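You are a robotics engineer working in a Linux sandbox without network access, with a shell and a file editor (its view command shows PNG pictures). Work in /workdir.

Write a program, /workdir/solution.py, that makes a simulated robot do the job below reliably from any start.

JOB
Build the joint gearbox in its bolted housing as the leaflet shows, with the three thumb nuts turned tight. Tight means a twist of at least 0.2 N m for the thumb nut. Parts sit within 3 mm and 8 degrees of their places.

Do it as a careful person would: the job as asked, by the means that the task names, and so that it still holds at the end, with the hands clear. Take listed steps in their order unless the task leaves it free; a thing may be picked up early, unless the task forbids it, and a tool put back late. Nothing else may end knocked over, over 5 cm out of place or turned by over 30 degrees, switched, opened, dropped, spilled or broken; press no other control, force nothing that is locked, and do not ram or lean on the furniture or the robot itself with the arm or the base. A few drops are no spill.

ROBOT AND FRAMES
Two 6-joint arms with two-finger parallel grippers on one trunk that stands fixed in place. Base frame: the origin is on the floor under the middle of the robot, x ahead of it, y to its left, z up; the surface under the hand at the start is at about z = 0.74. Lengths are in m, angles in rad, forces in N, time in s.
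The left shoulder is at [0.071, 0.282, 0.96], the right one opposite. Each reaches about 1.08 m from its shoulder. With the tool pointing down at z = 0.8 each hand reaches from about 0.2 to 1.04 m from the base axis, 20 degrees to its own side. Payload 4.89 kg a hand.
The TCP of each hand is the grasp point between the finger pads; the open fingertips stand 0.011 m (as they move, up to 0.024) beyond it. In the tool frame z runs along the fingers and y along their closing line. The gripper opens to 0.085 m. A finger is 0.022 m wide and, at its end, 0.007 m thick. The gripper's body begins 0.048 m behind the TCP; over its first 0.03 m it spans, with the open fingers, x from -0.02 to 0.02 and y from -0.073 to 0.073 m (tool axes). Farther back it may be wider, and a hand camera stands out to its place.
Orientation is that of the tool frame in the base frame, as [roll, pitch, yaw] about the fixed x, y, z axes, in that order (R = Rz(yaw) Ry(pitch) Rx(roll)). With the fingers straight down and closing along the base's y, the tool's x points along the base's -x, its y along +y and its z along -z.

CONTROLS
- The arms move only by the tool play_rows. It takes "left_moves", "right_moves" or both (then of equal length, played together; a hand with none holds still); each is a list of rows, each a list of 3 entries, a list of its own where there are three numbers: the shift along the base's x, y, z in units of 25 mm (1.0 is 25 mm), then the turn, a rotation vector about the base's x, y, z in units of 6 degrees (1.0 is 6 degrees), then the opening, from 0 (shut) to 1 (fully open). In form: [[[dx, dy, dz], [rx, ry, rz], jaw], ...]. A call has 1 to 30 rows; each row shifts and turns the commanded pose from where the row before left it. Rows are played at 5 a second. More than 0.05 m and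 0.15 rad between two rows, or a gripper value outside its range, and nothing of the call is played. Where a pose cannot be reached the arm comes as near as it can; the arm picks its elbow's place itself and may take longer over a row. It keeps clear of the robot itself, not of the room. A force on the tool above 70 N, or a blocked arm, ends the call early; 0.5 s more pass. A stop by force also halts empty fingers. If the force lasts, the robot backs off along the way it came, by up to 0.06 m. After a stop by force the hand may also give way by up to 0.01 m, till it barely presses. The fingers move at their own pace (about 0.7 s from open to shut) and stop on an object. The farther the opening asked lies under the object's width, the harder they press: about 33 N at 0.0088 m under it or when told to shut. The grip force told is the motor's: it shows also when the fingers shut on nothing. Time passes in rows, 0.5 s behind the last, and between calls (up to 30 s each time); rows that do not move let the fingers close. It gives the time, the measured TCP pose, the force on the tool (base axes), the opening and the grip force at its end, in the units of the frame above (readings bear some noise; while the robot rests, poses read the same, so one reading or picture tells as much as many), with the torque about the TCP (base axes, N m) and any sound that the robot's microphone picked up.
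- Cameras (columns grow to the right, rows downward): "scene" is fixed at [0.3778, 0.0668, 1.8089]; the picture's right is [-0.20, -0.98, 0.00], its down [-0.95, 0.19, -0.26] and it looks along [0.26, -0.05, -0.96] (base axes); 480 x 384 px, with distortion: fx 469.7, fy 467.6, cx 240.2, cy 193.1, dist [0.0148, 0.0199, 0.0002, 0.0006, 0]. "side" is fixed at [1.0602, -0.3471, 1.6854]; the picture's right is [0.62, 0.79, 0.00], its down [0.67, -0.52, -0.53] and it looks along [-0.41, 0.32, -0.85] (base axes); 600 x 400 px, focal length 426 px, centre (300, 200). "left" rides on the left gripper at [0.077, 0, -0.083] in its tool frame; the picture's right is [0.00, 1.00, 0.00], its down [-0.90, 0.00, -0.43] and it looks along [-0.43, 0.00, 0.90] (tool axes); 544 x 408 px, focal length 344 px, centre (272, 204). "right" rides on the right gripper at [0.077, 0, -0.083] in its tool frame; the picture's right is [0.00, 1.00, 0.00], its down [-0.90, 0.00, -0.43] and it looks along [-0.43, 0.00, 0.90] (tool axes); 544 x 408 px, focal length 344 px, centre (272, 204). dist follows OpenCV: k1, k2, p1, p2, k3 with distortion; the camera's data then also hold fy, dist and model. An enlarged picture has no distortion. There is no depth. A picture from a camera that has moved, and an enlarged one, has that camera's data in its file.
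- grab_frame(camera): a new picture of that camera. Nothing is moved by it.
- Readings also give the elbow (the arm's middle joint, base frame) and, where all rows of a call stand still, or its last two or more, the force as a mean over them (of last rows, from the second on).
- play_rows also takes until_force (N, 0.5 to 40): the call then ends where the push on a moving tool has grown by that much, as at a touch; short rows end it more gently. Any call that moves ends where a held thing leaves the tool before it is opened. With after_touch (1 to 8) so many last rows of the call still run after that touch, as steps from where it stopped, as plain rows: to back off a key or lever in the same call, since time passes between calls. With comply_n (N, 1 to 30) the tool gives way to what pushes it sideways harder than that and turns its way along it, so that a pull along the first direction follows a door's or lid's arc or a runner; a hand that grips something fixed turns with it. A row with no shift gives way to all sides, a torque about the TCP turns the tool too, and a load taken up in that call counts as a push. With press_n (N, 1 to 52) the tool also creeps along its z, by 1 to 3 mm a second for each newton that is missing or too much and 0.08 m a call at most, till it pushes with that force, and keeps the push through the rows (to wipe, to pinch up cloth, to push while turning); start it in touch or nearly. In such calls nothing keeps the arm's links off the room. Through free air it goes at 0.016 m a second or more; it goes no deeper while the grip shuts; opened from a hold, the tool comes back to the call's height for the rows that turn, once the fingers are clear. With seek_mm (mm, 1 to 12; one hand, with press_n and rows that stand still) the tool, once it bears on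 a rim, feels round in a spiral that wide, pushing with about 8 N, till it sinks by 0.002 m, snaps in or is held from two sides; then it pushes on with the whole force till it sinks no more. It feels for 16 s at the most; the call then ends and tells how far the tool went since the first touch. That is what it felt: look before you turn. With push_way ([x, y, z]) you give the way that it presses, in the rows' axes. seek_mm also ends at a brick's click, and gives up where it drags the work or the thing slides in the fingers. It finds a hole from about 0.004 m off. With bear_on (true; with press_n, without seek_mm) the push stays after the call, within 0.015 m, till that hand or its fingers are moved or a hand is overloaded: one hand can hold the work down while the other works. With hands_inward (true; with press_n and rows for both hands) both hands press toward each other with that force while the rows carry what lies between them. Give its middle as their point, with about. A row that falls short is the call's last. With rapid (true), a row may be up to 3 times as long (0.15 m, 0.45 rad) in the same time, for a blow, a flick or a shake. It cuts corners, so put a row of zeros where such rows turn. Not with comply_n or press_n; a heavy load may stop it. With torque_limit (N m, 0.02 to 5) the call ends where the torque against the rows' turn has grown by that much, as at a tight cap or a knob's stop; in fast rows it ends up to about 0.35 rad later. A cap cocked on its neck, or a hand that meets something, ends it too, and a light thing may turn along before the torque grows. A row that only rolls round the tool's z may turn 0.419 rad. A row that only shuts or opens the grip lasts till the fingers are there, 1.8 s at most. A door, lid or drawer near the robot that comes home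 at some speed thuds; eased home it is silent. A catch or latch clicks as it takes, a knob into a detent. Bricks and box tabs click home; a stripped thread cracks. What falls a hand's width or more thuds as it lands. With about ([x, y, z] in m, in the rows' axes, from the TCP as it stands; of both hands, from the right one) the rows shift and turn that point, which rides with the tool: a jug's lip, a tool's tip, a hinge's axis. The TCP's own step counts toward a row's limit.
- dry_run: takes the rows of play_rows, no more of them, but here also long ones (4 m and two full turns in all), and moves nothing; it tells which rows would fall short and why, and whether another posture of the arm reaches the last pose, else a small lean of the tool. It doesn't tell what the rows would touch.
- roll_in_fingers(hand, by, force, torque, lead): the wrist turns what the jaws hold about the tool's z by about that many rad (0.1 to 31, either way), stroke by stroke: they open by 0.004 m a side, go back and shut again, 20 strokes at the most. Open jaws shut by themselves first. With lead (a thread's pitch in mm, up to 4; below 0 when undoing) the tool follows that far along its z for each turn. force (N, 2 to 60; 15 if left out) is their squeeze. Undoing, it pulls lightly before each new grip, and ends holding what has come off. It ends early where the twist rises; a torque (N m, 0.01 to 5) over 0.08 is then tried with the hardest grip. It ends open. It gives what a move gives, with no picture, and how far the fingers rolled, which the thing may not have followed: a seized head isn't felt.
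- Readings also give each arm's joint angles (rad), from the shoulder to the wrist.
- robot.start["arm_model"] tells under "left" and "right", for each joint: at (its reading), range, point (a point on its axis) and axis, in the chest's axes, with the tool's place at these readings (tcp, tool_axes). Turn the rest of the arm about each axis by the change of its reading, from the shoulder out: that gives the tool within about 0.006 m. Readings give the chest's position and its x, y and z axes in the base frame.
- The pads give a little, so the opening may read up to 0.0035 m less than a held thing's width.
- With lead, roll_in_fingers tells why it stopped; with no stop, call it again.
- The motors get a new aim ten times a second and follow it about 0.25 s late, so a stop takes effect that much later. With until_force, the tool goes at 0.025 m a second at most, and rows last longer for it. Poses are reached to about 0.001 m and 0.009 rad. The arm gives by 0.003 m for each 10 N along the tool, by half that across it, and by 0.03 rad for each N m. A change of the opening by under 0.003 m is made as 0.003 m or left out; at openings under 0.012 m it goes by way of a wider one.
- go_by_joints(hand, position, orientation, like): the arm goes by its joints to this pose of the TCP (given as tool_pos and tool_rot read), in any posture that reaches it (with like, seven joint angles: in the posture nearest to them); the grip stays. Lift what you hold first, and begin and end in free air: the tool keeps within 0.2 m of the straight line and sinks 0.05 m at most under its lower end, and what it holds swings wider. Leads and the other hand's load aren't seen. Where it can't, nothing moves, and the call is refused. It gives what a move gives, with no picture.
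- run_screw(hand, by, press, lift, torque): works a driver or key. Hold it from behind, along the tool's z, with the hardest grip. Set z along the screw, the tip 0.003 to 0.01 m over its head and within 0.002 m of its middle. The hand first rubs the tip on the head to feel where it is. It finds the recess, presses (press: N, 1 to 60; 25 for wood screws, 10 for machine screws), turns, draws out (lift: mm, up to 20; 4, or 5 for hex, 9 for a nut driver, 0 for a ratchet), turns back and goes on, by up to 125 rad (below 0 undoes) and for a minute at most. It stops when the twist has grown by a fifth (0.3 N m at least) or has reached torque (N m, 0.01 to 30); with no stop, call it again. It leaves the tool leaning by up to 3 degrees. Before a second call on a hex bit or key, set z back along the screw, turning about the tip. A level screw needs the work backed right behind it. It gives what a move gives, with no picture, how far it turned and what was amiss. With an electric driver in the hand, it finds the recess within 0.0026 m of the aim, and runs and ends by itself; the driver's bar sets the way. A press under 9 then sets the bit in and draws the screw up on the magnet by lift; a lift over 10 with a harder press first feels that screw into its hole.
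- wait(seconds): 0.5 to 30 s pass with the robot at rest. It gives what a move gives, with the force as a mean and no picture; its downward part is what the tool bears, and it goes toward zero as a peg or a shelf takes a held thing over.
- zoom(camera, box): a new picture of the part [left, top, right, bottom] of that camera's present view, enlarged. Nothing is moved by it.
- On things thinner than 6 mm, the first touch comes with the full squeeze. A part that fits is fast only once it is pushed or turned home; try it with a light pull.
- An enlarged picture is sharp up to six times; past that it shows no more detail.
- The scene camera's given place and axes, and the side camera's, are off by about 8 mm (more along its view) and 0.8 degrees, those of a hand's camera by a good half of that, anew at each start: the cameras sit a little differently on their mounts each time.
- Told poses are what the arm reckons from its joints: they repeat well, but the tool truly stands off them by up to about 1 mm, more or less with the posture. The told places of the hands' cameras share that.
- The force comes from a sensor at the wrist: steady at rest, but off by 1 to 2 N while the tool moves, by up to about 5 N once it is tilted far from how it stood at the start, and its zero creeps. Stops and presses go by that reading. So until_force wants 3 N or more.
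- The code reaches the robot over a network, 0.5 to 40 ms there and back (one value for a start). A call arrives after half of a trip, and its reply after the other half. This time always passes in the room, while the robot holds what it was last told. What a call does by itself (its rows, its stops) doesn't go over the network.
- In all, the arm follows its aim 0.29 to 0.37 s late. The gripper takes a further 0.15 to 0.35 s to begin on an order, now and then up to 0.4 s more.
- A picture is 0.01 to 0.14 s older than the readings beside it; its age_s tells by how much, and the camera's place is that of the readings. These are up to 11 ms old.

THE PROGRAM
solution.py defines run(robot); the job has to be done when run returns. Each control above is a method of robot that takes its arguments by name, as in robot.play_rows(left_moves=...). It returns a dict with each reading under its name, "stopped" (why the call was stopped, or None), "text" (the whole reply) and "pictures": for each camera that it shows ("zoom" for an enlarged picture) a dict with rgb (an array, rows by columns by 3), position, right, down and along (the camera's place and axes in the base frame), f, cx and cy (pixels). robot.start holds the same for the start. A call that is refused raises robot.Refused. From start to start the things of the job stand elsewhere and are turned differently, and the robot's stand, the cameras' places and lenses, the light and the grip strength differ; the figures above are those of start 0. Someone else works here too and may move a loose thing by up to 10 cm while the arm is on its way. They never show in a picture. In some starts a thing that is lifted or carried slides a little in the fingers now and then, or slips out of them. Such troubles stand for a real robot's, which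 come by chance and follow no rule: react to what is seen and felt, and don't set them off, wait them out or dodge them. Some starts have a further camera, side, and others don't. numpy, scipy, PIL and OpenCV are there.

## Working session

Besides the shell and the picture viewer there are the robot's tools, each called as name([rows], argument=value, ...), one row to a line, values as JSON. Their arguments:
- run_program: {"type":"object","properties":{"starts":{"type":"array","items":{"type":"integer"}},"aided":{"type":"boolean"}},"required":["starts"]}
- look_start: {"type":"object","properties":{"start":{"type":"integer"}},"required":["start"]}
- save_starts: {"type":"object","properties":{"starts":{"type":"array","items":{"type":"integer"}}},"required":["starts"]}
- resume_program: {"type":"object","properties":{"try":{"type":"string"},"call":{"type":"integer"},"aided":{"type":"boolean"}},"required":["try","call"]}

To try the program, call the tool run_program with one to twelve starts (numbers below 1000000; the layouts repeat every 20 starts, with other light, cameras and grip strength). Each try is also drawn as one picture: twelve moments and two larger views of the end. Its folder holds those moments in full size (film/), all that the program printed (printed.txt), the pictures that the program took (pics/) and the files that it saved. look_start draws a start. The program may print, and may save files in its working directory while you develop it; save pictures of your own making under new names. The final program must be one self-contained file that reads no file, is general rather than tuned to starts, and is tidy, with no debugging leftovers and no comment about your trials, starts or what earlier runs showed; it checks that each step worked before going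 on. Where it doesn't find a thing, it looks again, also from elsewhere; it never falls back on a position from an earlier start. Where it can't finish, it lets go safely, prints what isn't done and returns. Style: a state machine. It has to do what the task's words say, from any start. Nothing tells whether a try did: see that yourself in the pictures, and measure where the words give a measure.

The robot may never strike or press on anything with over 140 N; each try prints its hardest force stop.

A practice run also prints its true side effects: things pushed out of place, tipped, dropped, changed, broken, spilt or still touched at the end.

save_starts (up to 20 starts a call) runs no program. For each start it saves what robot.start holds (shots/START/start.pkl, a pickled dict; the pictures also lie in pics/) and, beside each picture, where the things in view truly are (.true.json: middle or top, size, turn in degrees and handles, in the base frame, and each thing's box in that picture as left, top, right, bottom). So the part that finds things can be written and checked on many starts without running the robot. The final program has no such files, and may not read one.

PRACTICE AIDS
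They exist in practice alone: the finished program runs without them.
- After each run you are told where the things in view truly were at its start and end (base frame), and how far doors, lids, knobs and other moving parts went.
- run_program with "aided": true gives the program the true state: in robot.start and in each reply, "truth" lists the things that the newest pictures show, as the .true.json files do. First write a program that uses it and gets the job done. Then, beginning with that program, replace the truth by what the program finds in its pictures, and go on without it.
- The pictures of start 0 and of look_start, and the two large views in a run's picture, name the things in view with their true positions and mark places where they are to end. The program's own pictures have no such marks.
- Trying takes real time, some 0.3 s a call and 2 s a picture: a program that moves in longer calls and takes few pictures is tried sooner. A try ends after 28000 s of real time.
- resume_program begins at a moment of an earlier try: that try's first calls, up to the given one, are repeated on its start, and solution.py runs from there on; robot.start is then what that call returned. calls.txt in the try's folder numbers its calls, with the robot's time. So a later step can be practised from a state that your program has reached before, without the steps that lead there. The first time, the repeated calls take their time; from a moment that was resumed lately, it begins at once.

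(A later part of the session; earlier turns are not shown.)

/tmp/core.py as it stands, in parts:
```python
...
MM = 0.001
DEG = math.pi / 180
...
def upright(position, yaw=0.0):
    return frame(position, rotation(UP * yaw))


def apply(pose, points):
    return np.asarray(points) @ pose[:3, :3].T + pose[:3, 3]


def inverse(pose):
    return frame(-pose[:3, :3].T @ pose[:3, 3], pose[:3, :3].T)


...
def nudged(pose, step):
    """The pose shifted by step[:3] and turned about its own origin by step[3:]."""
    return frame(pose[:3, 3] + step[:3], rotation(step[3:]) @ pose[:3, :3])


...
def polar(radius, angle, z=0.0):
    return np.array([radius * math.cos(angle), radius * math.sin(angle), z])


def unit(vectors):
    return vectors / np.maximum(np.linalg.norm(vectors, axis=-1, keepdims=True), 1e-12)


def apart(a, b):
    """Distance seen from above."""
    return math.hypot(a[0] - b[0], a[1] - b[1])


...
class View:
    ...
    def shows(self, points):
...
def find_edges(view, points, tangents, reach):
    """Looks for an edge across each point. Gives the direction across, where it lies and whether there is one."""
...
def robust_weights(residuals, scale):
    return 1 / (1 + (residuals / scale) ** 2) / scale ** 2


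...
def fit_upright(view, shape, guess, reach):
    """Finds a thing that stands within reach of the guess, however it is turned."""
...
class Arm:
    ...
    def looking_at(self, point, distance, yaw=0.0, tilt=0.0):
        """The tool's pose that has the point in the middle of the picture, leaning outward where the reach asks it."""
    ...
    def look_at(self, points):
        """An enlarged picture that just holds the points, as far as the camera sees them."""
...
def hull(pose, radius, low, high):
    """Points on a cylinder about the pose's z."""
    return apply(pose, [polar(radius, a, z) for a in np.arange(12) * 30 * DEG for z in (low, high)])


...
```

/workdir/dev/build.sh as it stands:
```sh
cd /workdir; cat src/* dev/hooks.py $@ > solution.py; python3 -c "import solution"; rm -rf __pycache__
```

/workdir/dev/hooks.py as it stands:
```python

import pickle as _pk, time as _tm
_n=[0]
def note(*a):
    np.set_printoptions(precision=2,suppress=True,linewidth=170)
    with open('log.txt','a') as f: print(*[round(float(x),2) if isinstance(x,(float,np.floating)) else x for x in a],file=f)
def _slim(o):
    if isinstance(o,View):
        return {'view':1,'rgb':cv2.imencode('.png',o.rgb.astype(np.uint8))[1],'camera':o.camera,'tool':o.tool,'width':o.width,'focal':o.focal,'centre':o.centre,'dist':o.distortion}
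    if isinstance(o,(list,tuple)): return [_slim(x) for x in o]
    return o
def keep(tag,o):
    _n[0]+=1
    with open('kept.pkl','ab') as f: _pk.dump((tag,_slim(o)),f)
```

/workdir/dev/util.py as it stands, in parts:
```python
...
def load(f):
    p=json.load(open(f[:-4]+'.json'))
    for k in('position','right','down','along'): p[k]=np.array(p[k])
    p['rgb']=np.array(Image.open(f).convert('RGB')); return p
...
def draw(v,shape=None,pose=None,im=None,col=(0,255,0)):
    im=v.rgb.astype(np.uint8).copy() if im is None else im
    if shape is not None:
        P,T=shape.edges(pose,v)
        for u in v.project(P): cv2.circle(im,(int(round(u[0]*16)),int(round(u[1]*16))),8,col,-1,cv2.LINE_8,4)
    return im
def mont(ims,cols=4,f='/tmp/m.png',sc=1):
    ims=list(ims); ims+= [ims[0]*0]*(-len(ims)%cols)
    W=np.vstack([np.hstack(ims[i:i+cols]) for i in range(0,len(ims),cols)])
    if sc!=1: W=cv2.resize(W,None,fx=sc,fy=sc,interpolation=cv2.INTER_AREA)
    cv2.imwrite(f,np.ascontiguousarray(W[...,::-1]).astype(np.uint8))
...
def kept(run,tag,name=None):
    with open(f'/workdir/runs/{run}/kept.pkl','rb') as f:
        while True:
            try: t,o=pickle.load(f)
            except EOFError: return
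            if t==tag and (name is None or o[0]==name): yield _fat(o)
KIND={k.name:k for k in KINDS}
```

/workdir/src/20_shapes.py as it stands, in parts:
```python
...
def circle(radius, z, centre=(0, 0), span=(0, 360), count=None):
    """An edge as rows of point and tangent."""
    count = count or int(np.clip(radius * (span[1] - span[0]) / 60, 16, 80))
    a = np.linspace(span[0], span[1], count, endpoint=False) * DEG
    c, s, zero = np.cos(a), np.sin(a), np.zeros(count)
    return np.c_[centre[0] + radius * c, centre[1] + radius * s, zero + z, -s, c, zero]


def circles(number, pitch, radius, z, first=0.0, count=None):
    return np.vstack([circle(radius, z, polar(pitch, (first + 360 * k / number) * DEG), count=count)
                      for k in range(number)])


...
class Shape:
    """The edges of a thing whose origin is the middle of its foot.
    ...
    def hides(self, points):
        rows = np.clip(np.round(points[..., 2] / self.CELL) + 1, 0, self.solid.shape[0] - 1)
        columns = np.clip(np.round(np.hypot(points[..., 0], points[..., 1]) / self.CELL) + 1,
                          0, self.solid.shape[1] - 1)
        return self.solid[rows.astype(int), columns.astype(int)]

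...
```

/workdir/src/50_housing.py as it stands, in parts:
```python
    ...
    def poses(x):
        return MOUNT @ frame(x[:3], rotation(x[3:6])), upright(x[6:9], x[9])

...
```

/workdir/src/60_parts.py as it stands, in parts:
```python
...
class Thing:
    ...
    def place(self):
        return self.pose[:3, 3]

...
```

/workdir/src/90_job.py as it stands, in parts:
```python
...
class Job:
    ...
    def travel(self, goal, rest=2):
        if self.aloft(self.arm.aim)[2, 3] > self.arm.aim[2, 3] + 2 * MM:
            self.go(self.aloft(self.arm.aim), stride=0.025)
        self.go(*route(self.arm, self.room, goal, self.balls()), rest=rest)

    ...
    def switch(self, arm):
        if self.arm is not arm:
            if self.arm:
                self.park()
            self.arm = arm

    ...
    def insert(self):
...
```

run_program(starts=[0,12])

```text
start 0: the program ran to its end; ended at 518 s after 347 calls; force stops 0; side effects: gb cover is still touched; picture: runs/010_start0/film.png
truly, at the start (base frame, m): ring pin middle [0.787, 0.213, 0.76], turned 29.0 degrees; ring pin middle [0.568, 0.257, 0.76], turned -90.0 degrees; ring pin middle [0.481, -0.04, 0.76], turned 114.0 degrees; ring pin middle [0.443, 0.076, 0.76], turned 147.0 degrees; ring pin middle [0.665, 0.105, 0.76], turned -1.0 degrees; ring pin middle [0.753, 0.116, 0.76], turned 57.0 degrees; ring pin middle [0.754, 0.014, 0.76], turned 117.0 degrees; ring pin middle [0.58, 0.172, 0.76], turned -147.0 degrees; ring pin middle [0.703, 0.348, 0.76], turned -87.0 degrees; cam middle [0.539, -0.112, 0.75], turned -124.0 degrees; lobed disc middle [0.623, 0.344, 0.749], turned 177.0 degrees; output flange middle [0.643, -0.402, 0.764], turned -98.0 degrees; gearbox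 cover middle [0.65, -0.208, 0.749], turned -172.0 degrees; spacer middle [0.518, -0.194, 0.754], turned 18.0 degrees; spacer middle [0.448, -0.332, 0.754], turned -4.0 degrees; spacer middle [0.669, -0.325, 0.754], turned -123.0 degrees
truly, at the end (base frame, m): ring pin middle [0.65, -0.048, 0.78], turned 20.0 degrees; ring pin middle [0.608, 0.024, 0.78], turned -110.0 degrees; ring pin middle [0.619, -0.037, 0.78], turned 124.0 degrees; ring pin middle [0.681, -0.036, 0.78], turned 147.0 degrees; ring pin middle [0.603, -0.008, 0.78], turned -1.0 degrees; ring pin middle [0.633, 0.045, 0.78], turned 87.0 degrees; ring pin middle [0.697, -0.008, 0.78], turned 56.0 degrees; ring pin middle [0.692, 0.024, 0.78], turned -157.0 degrees; ring pin middle [0.666, 0.045, 0.78], turned -117.0 degrees; cam middle [0.65, -0.003, 0.782], turned -91.0 degrees; lobed disc middle [0.65, -0.002, 0.781], turned 89.0 degrees; output flange middle [0.65, 0.0, 0.798], turned -45.0 degrees; gearbox cover middle [0.65, -0.207, 0.749], turned -172.0 degrees; spacer middle [0.651, 0.069, 0.786], turned 98.0 degrees; spacer middle [0.591, -0.034, 0.786], turned 35.0 degrees; spacer middle [0.71, -0.035, 0.786], turned -153.0 degrees
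trouble: missed the grasp
Not done: 1 x gearbox cover, 3 x thumb nut

start 12: the program ran to its end; ended at 479 s after 334 calls; force stops 0; side effects: none; picture: runs/010_start12/film.png
truly, at the start (base frame, m): ring pin middle [0.705, 0.16, 0.76], turned 1.0 degrees; ring pin middle [0.605, 0.233, 0.76], turned 102.0 degrees; ring pin middle [0.541, 0.102, 0.76], turned -134.0 degrees; ring pin middle [0.831, 0.134, 0.76], turned 125.0 degrees; ring pin middle [0.618, 0.3, 0.76], turned 105.0 degrees; ring pin middle [0.799, 0.145, 0.76], turned 85.0 degrees; ring pin middle [0.598, 0.121, 0.76], turned 0.0 degrees; ring pin middle [0.83, 0.244, 0.76], turned -114.0 degrees; ring pin middle [0.532, 0.231, 0.76], turned -55.0 degrees; cam middle [0.838, -0.056, 0.75], turned -107.0 degrees; lobed disc middle [0.535, 0.365, 0.749], turned -171.0 degrees; output flange middle [0.566, -0.006, 0.764], turned 46.0 degrees; gearbox cover middle [0.729, -0.106, 0.749], turned -9.0 degrees; spacer middle [0.662, -0.313, 0.754], turned 141.0 degrees; spacer middle [0.48, -0.142, 0.754], turned -3.0 degrees; spacer middle [0.609, -0.172, 0.754], turned -160.0 degrees
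truly, at the end (base frame, m): ring pin middle [0.684, 0.095, 0.78], turned 81.0 degrees; ring pin middle [0.717, 0.095, 0.78], turned 92.0 degrees; ring pin middle [0.731, 0.013, 0.78], turned -134.0 degrees; ring pin middle [0.653, 0.042, 0.78], turned 55.0 degrees; ring pin middle [0.659, 0.074, 0.78], turned 84.0 degrees; ring pin middle [0.747, 0.042, 0.78], turned -5.0 degrees; ring pin middle [0.7, 0.002, 0.78], turned -10.0 degrees; ring pin middle [0.669, 0.013, 0.78], turned -134.0 degrees; ring pin middle [0.742, 0.074, 0.78], turned -65.0 degrees; cam middle [0.7, 0.047, 0.782], turned -90.0 degrees; lobed disc middle [0.7, 0.047, 0.781], turned 89.0 degrees; output flange middle [0.7, 0.05, 0.798], turned 45.0 degrees; gearbox cover middle [0.729, -0.106, 0.749], turned -9.0 degrees; spacer middle [0.641, 0.015, 0.786], turned 171.0 degrees; spacer middle [0.48, -0.142, 0.754], turned -3.0 degrees; spacer middle [0.76, 0.015, 0.786], turned 160.0 degrees
trouble: the spacer is not where it was
Not done: 1 x spacer, 1 x gearbox cover, 3 x thumb nut
```

```bash
cd /workdir; cut -c1-230 runs/010_start0/log.txt | sed -n '1,22p;70,200p'; tail -4 runs/010_start12/log.txt
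```

```text
right 9 [-2.12  4.87 -1.43] [650.77   0.16 740.41] -90.04 0.16
left 9 [3.17 0.26 7.72] [651.18   0.11 740.76] -89.97 0.13
leaflet [0.19 0.06 0.  ] 0.65 rack True
sight ring pin left [444.74  76.25 740.76] [-1.53  1.09  0.35] 0.0 0.87
merit 8.0 yaw -0.47
sight ring pin left [444.78  76.3  740.76] [0.04 0.05 0.  ] -0.0 0.93
grip 11.9 [-0.1  -0.34 -0.07 -0.36  0.18  1.09] [-0.54 -0.15  0.2 ]
held 11.9 [-0.28  0.1  -0.14 -4.72  1.17  0.  ] 0.74
above [-0.24  0.15 -0.33  0.   -0.   -0.58] [ 0.04  0.56 -0.98]
down stopped in row 10 (left hand): the force on the tool changed by as much as was asked; the commanded pose now lies on the row's line, as far along as the tool got [-0.14 -0.25  2.87 -0.45 -0.89 -0.58] [0.4 0.7 0.6]
rest [-0.14 -0.25  2.87  0.   -0.   -0.58] [ 0.37  0.74 -0.21]
sight ring pin left [569.1  257.56 740.76] [-0.16  0.9   0.35] -0.0 0.97
merit 7.99 yaw -0.06
sight ring pin left [569.6  257.48 740.76] [ 0.5  -0.08  0.  ] -0.0 0.95
grip 11.9 [ 0.17  0.53 -0.17  0.71  1.96 -1.03] [ 0.18 -0.31 -0.22]
held 11.9 [ 0.26 -0.31 -0.05  6.95  2.    0.01] 0.73
above [ 0.06 -0.16 -0.38  1.97 -3.02  1.48] [ 0.12  0.35 -0.49]
down stopped in row 10 (left hand): the force on the tool changed by as much as was asked; the commanded pose now lies on the row's line, as far along as the tool got [ 0.36 -0.46  3.02  1.18 -4.86  1.49] [-1.  -0.3  0.6]
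rest [ 0.36 -0.46  3.02  1.18 -4.86  1.49] [-0.98 -0.11 -0.2 ]
sight ring pin left [581.55 172.58 740.76] [ 0.28 -0.08  0.35] 0.0 0.91
merit 8.0 yaw -0.21
sight ring pin left [581.86 172.69 740.76] [0.31 0.11 0.  ] -0.0 0.9
sight ring pin left [755.54  13.74 740.76] [ 0.27 -0.08  0.  ] -0.0 0.9
grip 11.9 [-0.41  0.71 -0.43 -4.88  3.38 -1.29] [-0.77  0.32 -0.58]
held 11.9 [ 0.05 -0.23  0.07  9.35  3.33 -0.  ] 0.73
above [-0.54  0.04 -0.65 -0.51  1.93 -5.38] [-0.2  0.  -0.7]
down stopped in row 10 (left hand): the force on the tool changed by as much as was asked; the commanded pose now lies on the row's line, as far along as the tool got [-0.34 -0.96  2.85 -0.51  1.93 -5.38] [-0.1 -0.4  1. ]
rest [-0.34 -0.96  2.85 -0.51  1.93 -5.38] [-0.09  0.02  0.56]
sight cam right [ 539.44 -112.27  740.41] [ 0.18  0.07 -0.  ] -123.48 0.92
merit 7.42 yaw 0.33
sight cam right [ 539.07 -112.47  740.41] [-0.38 -0.2  -0.  ] -123.31 0.87
grip 24.9 [ 0.17 -0.48  0.42 -3.4  -1.17 -3.03] [-0.26 -0.03  0.21]
held 24.9 [-0.44  0.23  0.06  1.8  -4.8   0.41] 0.85
above [-0.14  0.27  0.08  0.1  -6.4  -0.65] [-0.2  0.  -0.2]
down stopped in row 16 (right hand): the force on the tool changed by as much as was asked; the commanded pose now lies on the row's line, as far along as the tool got [-0.64  0.07 -0.12  1.33 -4.82 -0.65] [-0.7 -0.1  1.7]
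rest [-0.64  0.07 -0.12  0.1  -6.4  -0.65] [-0.42  0.22  0.89]
sight lobed disc left [624.54 344.01 740.76] [1.27 0.35 0.35] 42.76 0.54
merit 5.71 yaw 0.1
sight lobed disc left [625.06 343.79 740.76] [ 0.52 -0.21  0.  ] 42.47 0.57
grip 33.6 [ 0.53 -0.08 -0.06 -3.77  1.63 -4.98] [0.38 0.27 0.3 ]
held 33.6 [-0.19  0.13  0.29 -2.12  5.29  4.91] 0.55
above [ 0.55  0.07 -0.21 -0.71  4.95 -1.09] [-0.9 -0.2 -1.2]
down stopped in row 16 (left hand): the force on the tool changed by as much as was asked; the commanded pose now lies on the row's line, as far along as the tool got [-0.05 -0.43  0.09 -0.71  4.95 -1.09] [-0.1 -1.   0.7]
rest [-0.05 -0.43  0.09 -0.71  4.95 -1.09] [ 0.29 -0.69 -0.01]
sight output flange right [ 643.27 -401.77  740.41] [-1.    0.07 -0.  ] 37.04 0.9
merit 7.85 yaw -0.2
sight output flange right [ 643.47 -401.65  740.41] [0.2  0.12 0.  ] 37.04 0.9
grip 31.9 [ 0.06  0.48 -0.53 -2.34  6.59  2.46] [-0.31  0.33  1.  ]
held 31.9 [ 0.69  0.18 -0.84  3.56  2.3  -1.31] 0.85
above [ 0.5   0.18 -0.73 -1.99  2.24 -2.46] [-0.7  0.  -0.8]
down stopped in row 13 (right hand): the force on the tool changed by as much as was asked; the commanded pose now lies on the row's line, as far along as the tool got [ 0.    0.08 -0.23 -1.99  2.24 -2.46] [-0.7 -0.2  1.3]
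rest [ 0.    0.08 -0.23 -1.99  2.24 -2.46] [-0.39  0.02  0.85]
sight spacer right [ 448.94 -331.86  740.41] [-0.33  0.98 -0.  ] -0.0 0.95
merit 6.28 yaw -0.12
sight spacer right [ 448.71 -331.66  740.41] [-0.22  0.2  -0.  ] 0.0 0.95
grip 17.1 [-0.3   0.31  0.11 -1.58  0.19 -0.89] [-0.69  0.14  0.64]
held 17.1 [-0.03  0.26  0.24  0.33  4.02 -0.01] 0.79
above [ 0.45 -0.21  0.22 -1.21  3.99  4.81] [-0.4  0.2  0.1]
down stopped in row 21 (right hand): the force on the tool changed by as much as was asked; the commanded pose now lies on the row's line, as far along as the tool got [ 0.55  0.19  0.42 -0.11  2.32  4.81] [-1.4 -0.2  1.1]
rest [ 0.55  0.09  0.42 -1.21  3.99  4.81] [-1.11 -0.08  0.61]
sight spacer right [ 518.04 -193.47  740.41] [-0.23 -0.13 -0.  ] -0.0 0.98
merit 6.09 yaw 0.2
sight spacer right [ 518.16 -193.65  740.41] [ 0.12 -0.17  0.  ] -0.0 0.97
grip 17.7 [-0.15 -0.36  0.85  0.98 -2.86 -1.97] [-0.75  0.1   0.59]
held 17.7 [-0.23  0.11 -0.17  5.42 -1.44 -0.02] 0.79
above [ 0.35 -0.34 -0.01 -3.05  3.13 -2.5 ] [-0.47  0.16  0.29]
down None [ 0.15 -0.24 -0.51 -1.05  3.17 -2.5 ] [-2.2 -1.3  6.6]
rest [ 0.15 -0.14 -0.51 -1.05  3.17 -2.5 ] [-2.23 -1.11  6.5 ]
sight spacer right [ 670.15 -324.85  740.41] [-1.12  0.49 -0.  ] -0.0 0.98
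merit 5.01 yaw -0.06
sight spacer right [ 669.82 -324.89  740.41] [-0.33 -0.04  0.  ] -0.0 0.95
grip 18.0 [ 0.47  0.45  0.17 -0.78 -2.96 -1.88] [-0.22 -0.14  0.5 ]
held 18.0 [-0.35  0.2   0.24  2.75  3.15 -0.01] 0.78
above [ 0.35 -0.14 -0.29  0.15 -0.1  -2.65] [-0.19  0.07  0.23]
down stopped in row 21 (right hand): the force on the tool changed by as much as was asked; the commanded pose now lies on the row's line, as far along as the tool got [ 0.25  0.06  0.21 -0.96 -1.76 -2.65] [-0.1  0.4  1.6]
rest [ 0.25  0.06  0.21  0.15 -0.1  -2.65] [-0.23  0.24  0.76]
sight gearbox cover right [ 639.   -209.26  740.41] [0.73 0.58 0.  ] 67.49 0.55
merit 7.52 yaw 0.13
sight gearbox cover right [ 638.69 -209.16  740.41] [-0.3  0.1  0. ] 67.48 0.4
grip 49.9 [-0.27  0.55 -0.5  -3.3  -2.45 -0.58] [-0.37  0.09  0.83]
above [ 0.35 -0.5   0.02 -2.24 -0.05 -1.92] [-0.5  0.6 -0.2]
down stopped in row 21 (right hand): the force on the tool changed by as much as was asked; the commanded pose now lies on the row's line, as far along as the tool got [ 0.55 -0.3   0.12 -2.24 -0.05 -1.92] [-0.3  0.5  1.1]
rest [ 0.45 -0.3   0.12 -2.24 -0.05 -1.92] [-0.21  0.36  0.72]
sight spacer right [595.58  23.37 740.15] [-7.21 10.67 -0.  ] 0.0 0.14
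```

View /workdir/runs/010_start0/film.png

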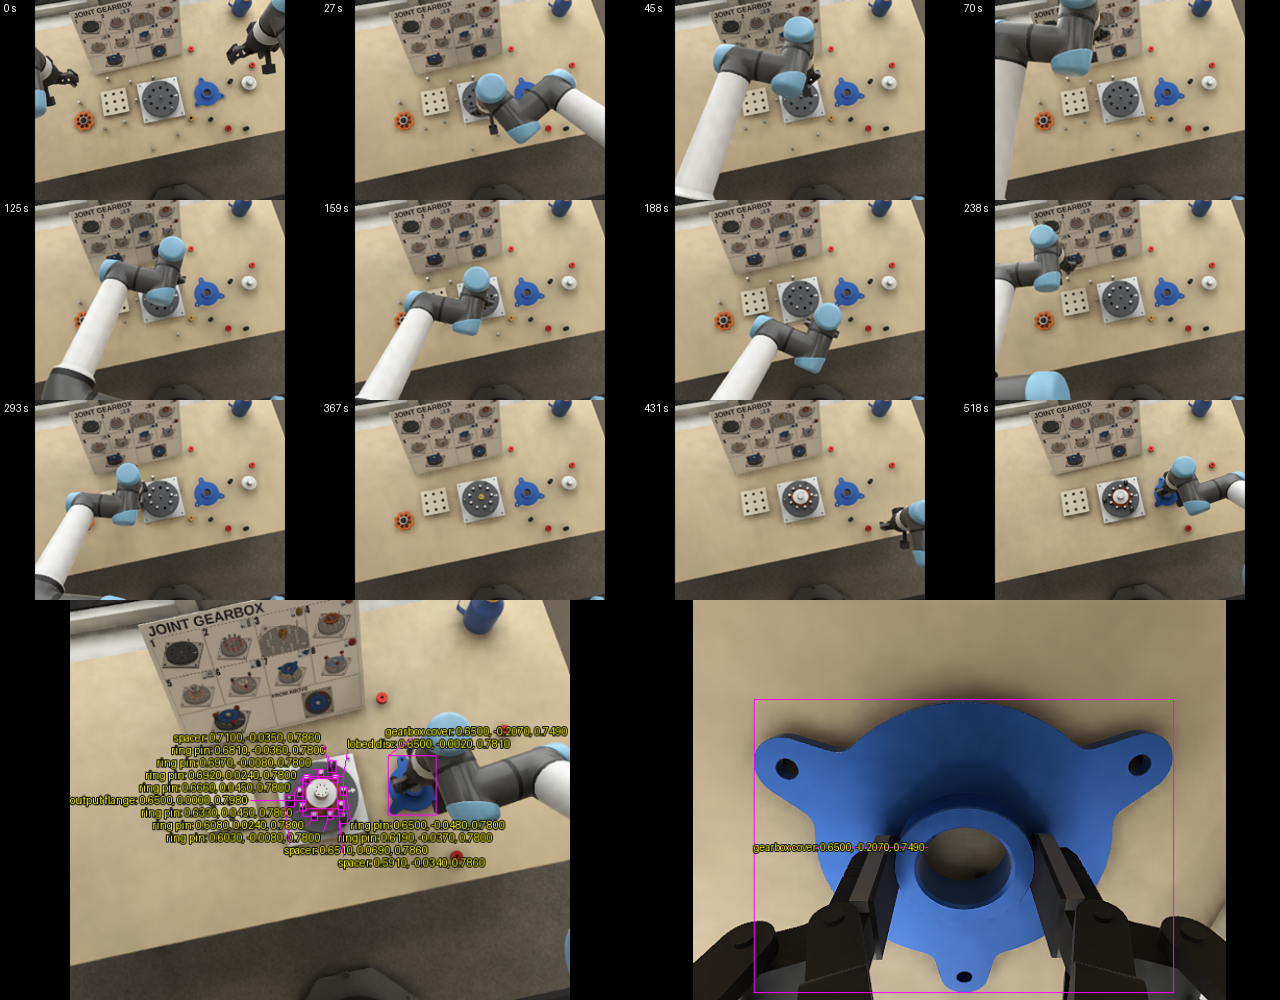

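```bash
cd /workdir && cat > /tmp/t2.py <<'E'
import sys; sys.path.insert(0,'/workdir/dev')
from util import *
ims=[]
for name,tag in (('gearbox cover','sight'),('lobed disc','sight'),('lobed disc','held'),('lobed disc','seated')):
    for n,v,p in kept('010_start0',tag,name):
        if tag=='held': p=v.tool@p
        ims.append(draw(v,KIND[n].shape,p))
mont(ims,3)
E
python3 /tmp/t2.py
```

```text
(no output)
```

View /tmp/m.png

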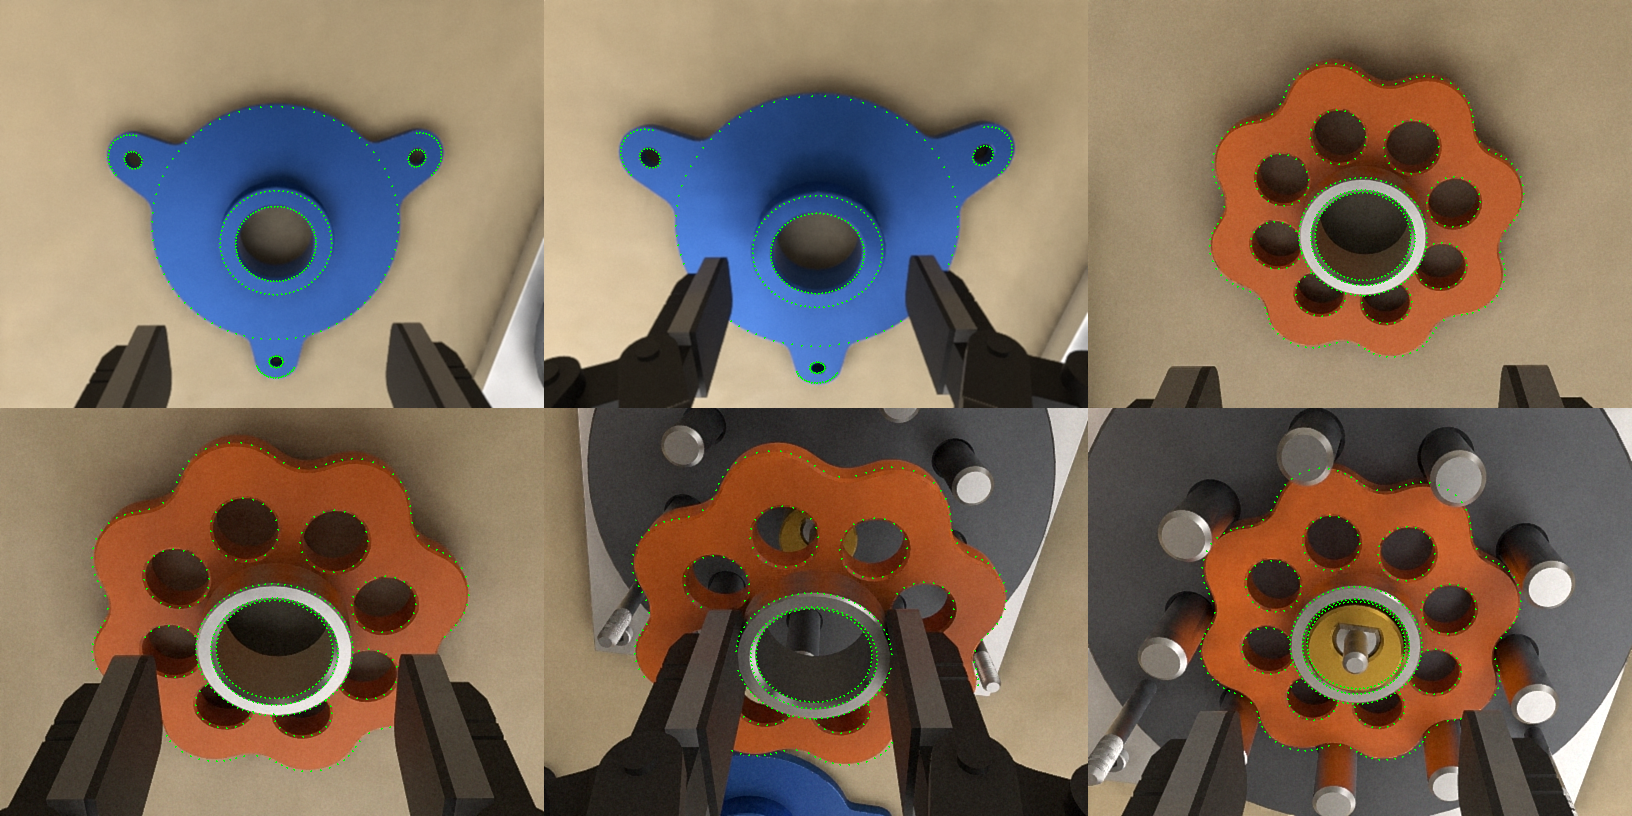

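```bash
cd /workdir && cat > dev/dims.py <<'E'
import sys; sys.path.insert(0,'/workdir/dev')
from util import *
def bundle(make,p0,groups,reaches=(1.0,.7,.5,.4,.3,.3)):
    """groups: list of (views, pose)"""
    names=list(p0); p=np.array([p0[k] for k in names],float); poses=[g[1] for g in groups]; n=len(p)
    for reach in reaches:
        sh=make(**dict(zip(names,p))); rows=np.r_[sh.rings,sh.marks]
        D=[]
        for i in range(n):
            q=p.copy(); q[i]+=1e-3; s2=make(**dict(zip(names,q))); D.append((np.r_[s2.rings,s2.marks][:,:3]-rows[:,:3])/1e-3)
        D=np.array(D); J=[];R=[];W=[]
        for gi,(views,_) in enumerate(groups):
            pose=poses[gi]
            for v in views:
                eye=apply(inverse(pose),v.eye)
                rays=rows[:,None,:3]+unit(eye-rows[:,:3])[:,None]*np.geomspace(.6e-3,.07,36)[:,None]
                P=apply(pose,rows[:,:3]); ok=~sh.hides(rays).any(1)&v.shows(P)
                P=P[ok]; T=rows[ok,3:]@pose[:3,:3].T
                ac,seen,found=find_edges(v,P,T,reach*MM); r=(ac*(seen-P)).sum(1)
                j=np.zeros((len(P),n+3*len(groups)))
                j[:,:n]=np.einsum('kij,ij->ik',D[:,ok]@pose[:3,:3].T,ac)
                j[:,n+3*gi:n+3*gi+2]=ac[:,:2]; j[:,n+3*gi+2]=np.cross(P-pose[:3,3],ac)[:,2]
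                J.append(j);R.append(r);W.append(found*robust_weights(r,reach*MM/2.5))
        J=np.vstack(J);R=np.concatenate(R);W=np.concatenate(W)
        K=np.diag([3.0]*n+[1e4,1e4,1e2]*len(groups))
        x=np.linalg.solve(J.T*W@J+K,J.T*W@R); p=p+x[:n]
        for gi in range(len(groups)):
            s=x[n+3*gi:n+3*gi+3]; poses[gi]=nudged(poses[gi],np.array([s[0],s[1],0,0,0,s[2]]))
    print({k:round(float(x),2) for k,x in zip(names,p)},'med',np.median(np.abs(R))*1000)
    return make(**dict(zip(names,p))),poses
E
cat > /tmp/t3.py <<'E'
import sys; sys.path.insert(0,'/workdir/dev')
from dims import *
c=pickle.load(open('/workdir/data/corr0.pkl','rb')); print(type(c), c.keys() if isinstance(c,dict) else [type(x) for x in c])
for k,v in (c.items() if isinstance(c,dict) else []): print(k, v if not isinstance(v,(list,tuple)) else [type(x) for x in v])
E
python3 /tmp/t3.py | head -30
```

```text
<class 'dict'> dict_keys(['right', 'left'])
right [-0.    0.01 -0.    0.01  0.01  0.01  0.65  0.    0.77 -1.57  0.05]
left [ 0.   -0.    0.01 -0.01 -0.01  0.    0.65 -0.    0.77 -1.57  0.05]
```

```bash
cd /workdir && cat > dev/exp2.py <<'E'

class Job2(Job):
    def choose(self):
        for name in ("lobed disc","gearbox cover","thumb nut","thumb nut"):
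            thing=next(t for t in self.room.loose if t.kind.name==name and not hasattr(t,'done')); thing.done=1
            self.switch(min(self.arms,key=lambda a:apart(a.base,thing.place))); a=self.arm; V=[]
            if name=="thumb nut" and thing.place[0]>0.75: continue
            for yaw,tilt in ((0,.4),(0,-.3),(1.5,-.2),(-1.5,-.2),(2.5,0)):
                self.travel(a.looking_at(thing.place,0.27 if name=="gearbox cover" else .23,yaw,tilt),rest=3)
                V.append(a.look_at(hull(thing.pose,thing.kind.shape.span+5*MM,0,thing.kind.height)))
            keep("multi",(name,V,upright((*thing.place[:2],a.housing[2,3]))))
def run(robot): Job2(robot).run()
E
sh dev/build.sh dev/exp2.py
```

```text
(no output)
```

run_program(starts=[0])

```text
start 0: the program ran to its end; ended at 180 s after 98 calls; force stops 0; side effects: none; picture: runs/011_start0/film.png
truly, at the start (base frame, m): ring pin middle [0.787, 0.213, 0.76], turned 29.0 degrees; ring pin middle [0.568, 0.257, 0.76], turned -90.0 degrees; ring pin middle [0.481, -0.04, 0.76], turned 114.0 degrees; ring pin middle [0.443, 0.076, 0.76], turned 147.0 degrees; ring pin middle [0.665, 0.105, 0.76], turned -1.0 degrees; ring pin middle [0.753, 0.116, 0.76], turned 57.0 degrees; ring pin middle [0.754, 0.014, 0.76], turned 117.0 degrees; ring pin middle [0.58, 0.172, 0.76], turned -147.0 degrees; ring pin middle [0.703, 0.348, 0.76], turned -87.0 degrees; cam middle [0.539, -0.112, 0.75], turned -124.0 degrees; lobed disc middle [0.623, 0.344, 0.749], turned 177.0 degrees; output flange middle [0.643, -0.402, 0.764], turned -98.0 degrees; gearbox cover middle [0.65, -0.208, 0.749], turned -172.0 degrees; spacer middle [0.518, -0.194, 0.754], turned 18.0 degrees; spacer middle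 [0.448, -0.332, 0.754], turned -4.0 degrees; spacer middle [0.669, -0.325, 0.754], turned -123.0 degrees
truly, at the end (base frame, m): ring pin middle [0.787, 0.213, 0.76], turned 29.0 degrees; ring pin middle [0.568, 0.257, 0.76], turned -90.0 degrees; ring pin middle [0.481, -0.04, 0.76], turned 114.0 degrees; ring pin middle [0.443, 0.076, 0.76], turned 147.0 degrees; ring pin middle [0.665, 0.105, 0.76], turned -1.0 degrees; ring pin middle [0.753, 0.116, 0.76], turned 57.0 degrees; ring pin middle [0.754, 0.014, 0.76], turned 117.0 degrees; ring pin middle [0.58, 0.172, 0.76], turned -147.0 degrees; ring pin middle [0.703, 0.348, 0.76], turned -87.0 degrees; cam middle [0.539, -0.112, 0.75], turned -124.0 degrees; lobed disc middle [0.623, 0.344, 0.749], turned 177.0 degrees; output flange middle [0.643, -0.402, 0.764], turned -98.0 degrees; gearbox cover middle [0.65, -0.208, 0.749], turned -172.0 degrees; spacer middle [0.518, -0.194, 0.754], turned 18.0 degrees; spacer middle [0.448, -0.332, 0.754], turned -4.0 degrees; spacer middle [0.669, -0.325, 0.754], turned -123.0 degrees
```

```bash
cd /workdir && cat > /tmp/t3.py <<'E'
import sys; sys.path.insert(0,'/workdir/dev')
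from dims import *
def cyc(z,o):
    t = np.linspace(0, 2 * math.pi, 128, endpoint=False)
    path = 48 * np.exp(1j * t) - 3 * np.exp(9j * t)
    tangent = 1j * (48 * np.exp(1j * t) - 27 * np.exp(9j * t)); tangent /= np.abs(tangent)
    edge = path + o*1j * tangent
    return np.c_[edge.real, edge.imag, 0 * t + z, tangent.real, tangent.imag, 0 * t]
def disc(r1,z1,r2,z2,r3,z3,o,zo,rh,zh,R):
    return Shape(profile=[(12.7, 0), (38, 0), (38, 7.5), (16.5, 7.5), (16.5, 18.3), (13.7, 18.3), (12.7, 17.5)],
      marks=[circle(r1,z1,count=60),circle(r2,z2,count=60),circle(r3,z3,count=60),cyc(zo,o),circles(8,R,rh,zh,22.5,20)])
def cover(r1,z1,r2,z2,r3,z3,r4,z4,rh,zh,re,ze,R):
    return Shape(profile=[(16.3, 0), (55, 0), (55, 5.5), (24, 5.5), (24, 16.5), (17.3, 16.5), (16.3, 15.5)],
      marks=[circle(r1,z1,count=60),circle(r2,z2,count=60),circle(r3,z3,count=60),circles(3,R,rh,zh,60,20)]+
      [circle(r4,z4,span=(a-40,a+40),count=25) for a in (0,120,240)]+[circle(re,ze,polar(R,a*DEG),(a-70,a+70),20) for a in (60,180,300)])
def nut(r1,z1,r2,z2,r3,z3,r4):
    return Shape(profile=[(4.2, 0), (12.5, 0), (12.5, z1-.3), (4.2, z1-.3), (3.3, z1-1.2), (3.3, 0.9)],
      marks=[circle(r1,z1,count=60),circle(r2,z2,count=30),circle(r3,z3,count=30),circle(r4,0,count=60)])
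ims=[]
for name,V,g in kept(sorted(os.listdir('runs'))[-1],'multi'):
    k=KIND[name]; pose,s=fit_upright(V[0],k.shape,g,0.008); print(name,s,[fit_upright(v,k.shape,g,.008)[0][:2,3]*1000 for v in V])
    if 'disc' in name: sh,ps=bundle(disc,dict(r1=17,z1=18.8,r2=13.75,z2=19,r3=12.7,z3=18,o=6.2,zo=8.5,rh=7.3,zh=8.6,R=25.5),[([v],pose) for v in V])
    if 'cover' in name: sh,ps=bundle(cover,dict(r1=24.5,z1=17,r2=17.3,z2=17,r3=16.3,z3=16,r4=55.5,z4=5.8,rh=3.6,zh=6,re=10.3,ze=5.8,R=69),[([v],pose) for v in V])
    if 'nut' in name: sh,ps=bundle(nut,dict(r1=13.2,z1=12,r2=4.25,z2=12,r3=3.35,z3=11.1,r4=13.2),[([v],pose) for v in V],(1.5,1,1,.7,.5,.4,.3,.3))
    print([p[:2,3]*1000 for p in ps])
    ims+=[draw(v,sh,p) for v,p in list(zip(V,ps))[:3]]
mont(ims[:9],3)
E
python3 /tmp/t3.py
```

```text
lobed disc 0.6448979591836734 [array([624.66, 344.12]), array([624.64, 343.91]), array([624.54, 344.06]), array([624.56, 344.08]), array([624.45, 344.13])]
{'r1': 17.07, 'z1': 18.51, 'r2': 13.83, 'z2': 19.1, 'r3': 12.85, 'z3': 17.9, 'o': 6.54, 'zo': 8.27, 'rh': 7.02, 'zh': 8.33, 'R': 25.55} med 0.04901219654126107
[array([624.58, 344.14]), array([624.64, 343.95]), array([624.47, 344.13]), array([624.59, 344.01]), array([624.42, 344.15])]
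gearbox cover 0.48299319727891155 [array([ 638.16, -208.93]), array([ 638.28, -209.48]), array([ 638.69, -209.2 ]), array([ 638.11, -208.39]), array([ 638.99, -208.94])]
{'r1': 24.5, 'z1': 18.14, 'r2': 17.53, 'z2': 18.65, 'r3': 16.46, 'z3': 17.05, 'r4': 55.59, 'z4': 7.2, 'rh': 3.43, 'zh': 7.35, 're': 10.81, 'ze': 7.22, 'R': 68.62} med 0.10026840382500245
[array([ 638.79, -209.15]), array([ 637.21, -209.15]), array([ 638.49, -210.09]), array([ 638.58, -207.62]), array([ 639.18, -209.51])]
thumb nut 0.7903225806451613 [array([ 465.18, -258.62]), array([ 468.23, -258.49]), array([ 465.69, -256.64]), array([ 465.69, -260.74]), array([ 464.74, -258.06])]
{'r1': 13.18, 'z1': 13.04, 'r2': 3.37, 'z2': 12.24, 'r3': 3.41, 'z3': 10.84, 'r4': 13.79} med 0.06435390919335435
[array([ 465.22, -258.63]), array([ 466.74, -258.55]), array([ 465.66, -257.47]), array([ 465.64, -259.88]), array([ 465.17, -258.36])]
```

View /tmp/m.png

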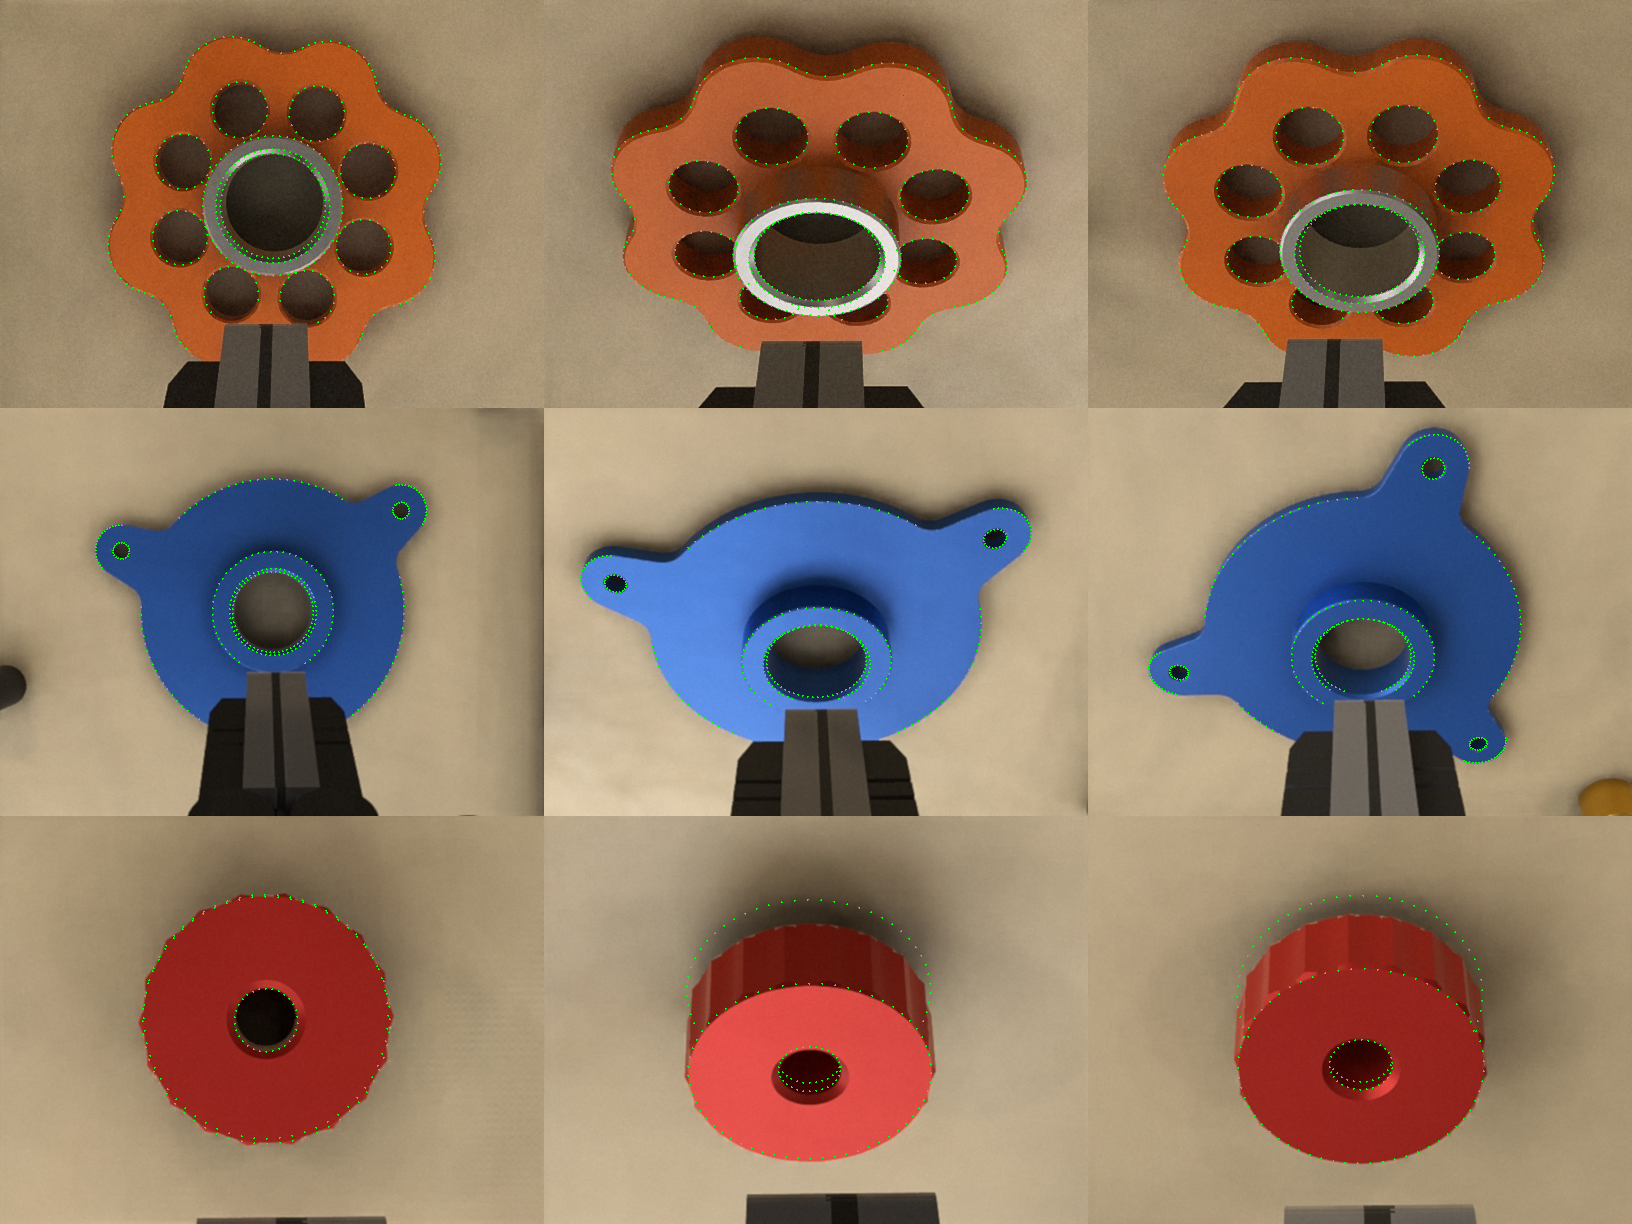

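```bash
cd /workdir && python3 - <<'E'
s=open('/tmp/t3.py').read()
s=s.replace("[([v],pose) for v in V]","[(V,pose)]").replace("zip(V,ps)","zip(V,ps*5)")
s=s.replace("r3,z3,r4):","r3,z3,r4,z4):").replace("circle(r4,0,count=60)","circle(r4,z4,count=60)").replace("dict(r1=13.2,z1=12,r2=4.25,z2=12,r3=3.35,z3=11.1,r4=13.2)","dict(r1=13.,z1=15,r2=4.2,z2=15,r3=3.3,z3=14.1,r4=13.,z4=5)").replace("(1.5,1,1,.7,.5,.4,.3,.3)","(.6,.5,.4,.3,.3)").replace("[(4.2, 0), (12.5, 0),","[(4.2, 5), (12.5, 5),").replace("(3.3, 0.9)","(3.3, 5.9)")
s=s.replace("mont(ims[:9],3)","mont(ims[6:9],3)")
open('/tmp/t3.py','w').write(s)
E
python3 /tmp/t3.py | grep med
```

```text
{'r1': 17.05, 'z1': 18.62, 'r2': 13.82, 'z2': 19.21, 'r3': 12.86, 'z3': 17.98, 'o': 6.58, 'zo': 8.39, 'rh': 7.02, 'zh': 8.43, 'R': 25.53} med 0.06721870754242755
{'r1': 24.6, 'z1': 16.43, 'r2': 17.66, 'z2': 17.08, 'r3': 16.6, 'z3': 15.51, 'r4': 56.01, 'z4': 5.47, 'rh': 3.48, 'zh': 5.72, 're': 10.86, 'ze': 5.54, 'R': 69.15} med 0.13973876943574762
{'r1': 13.09, 'z1': 14.6, 'r2': 4.1, 'z2': 14.8, 'r3': 3.32, 'z3': 13.83, 'r4': 13.45, 'z4': 5.32} med 0.1003033235330671
```

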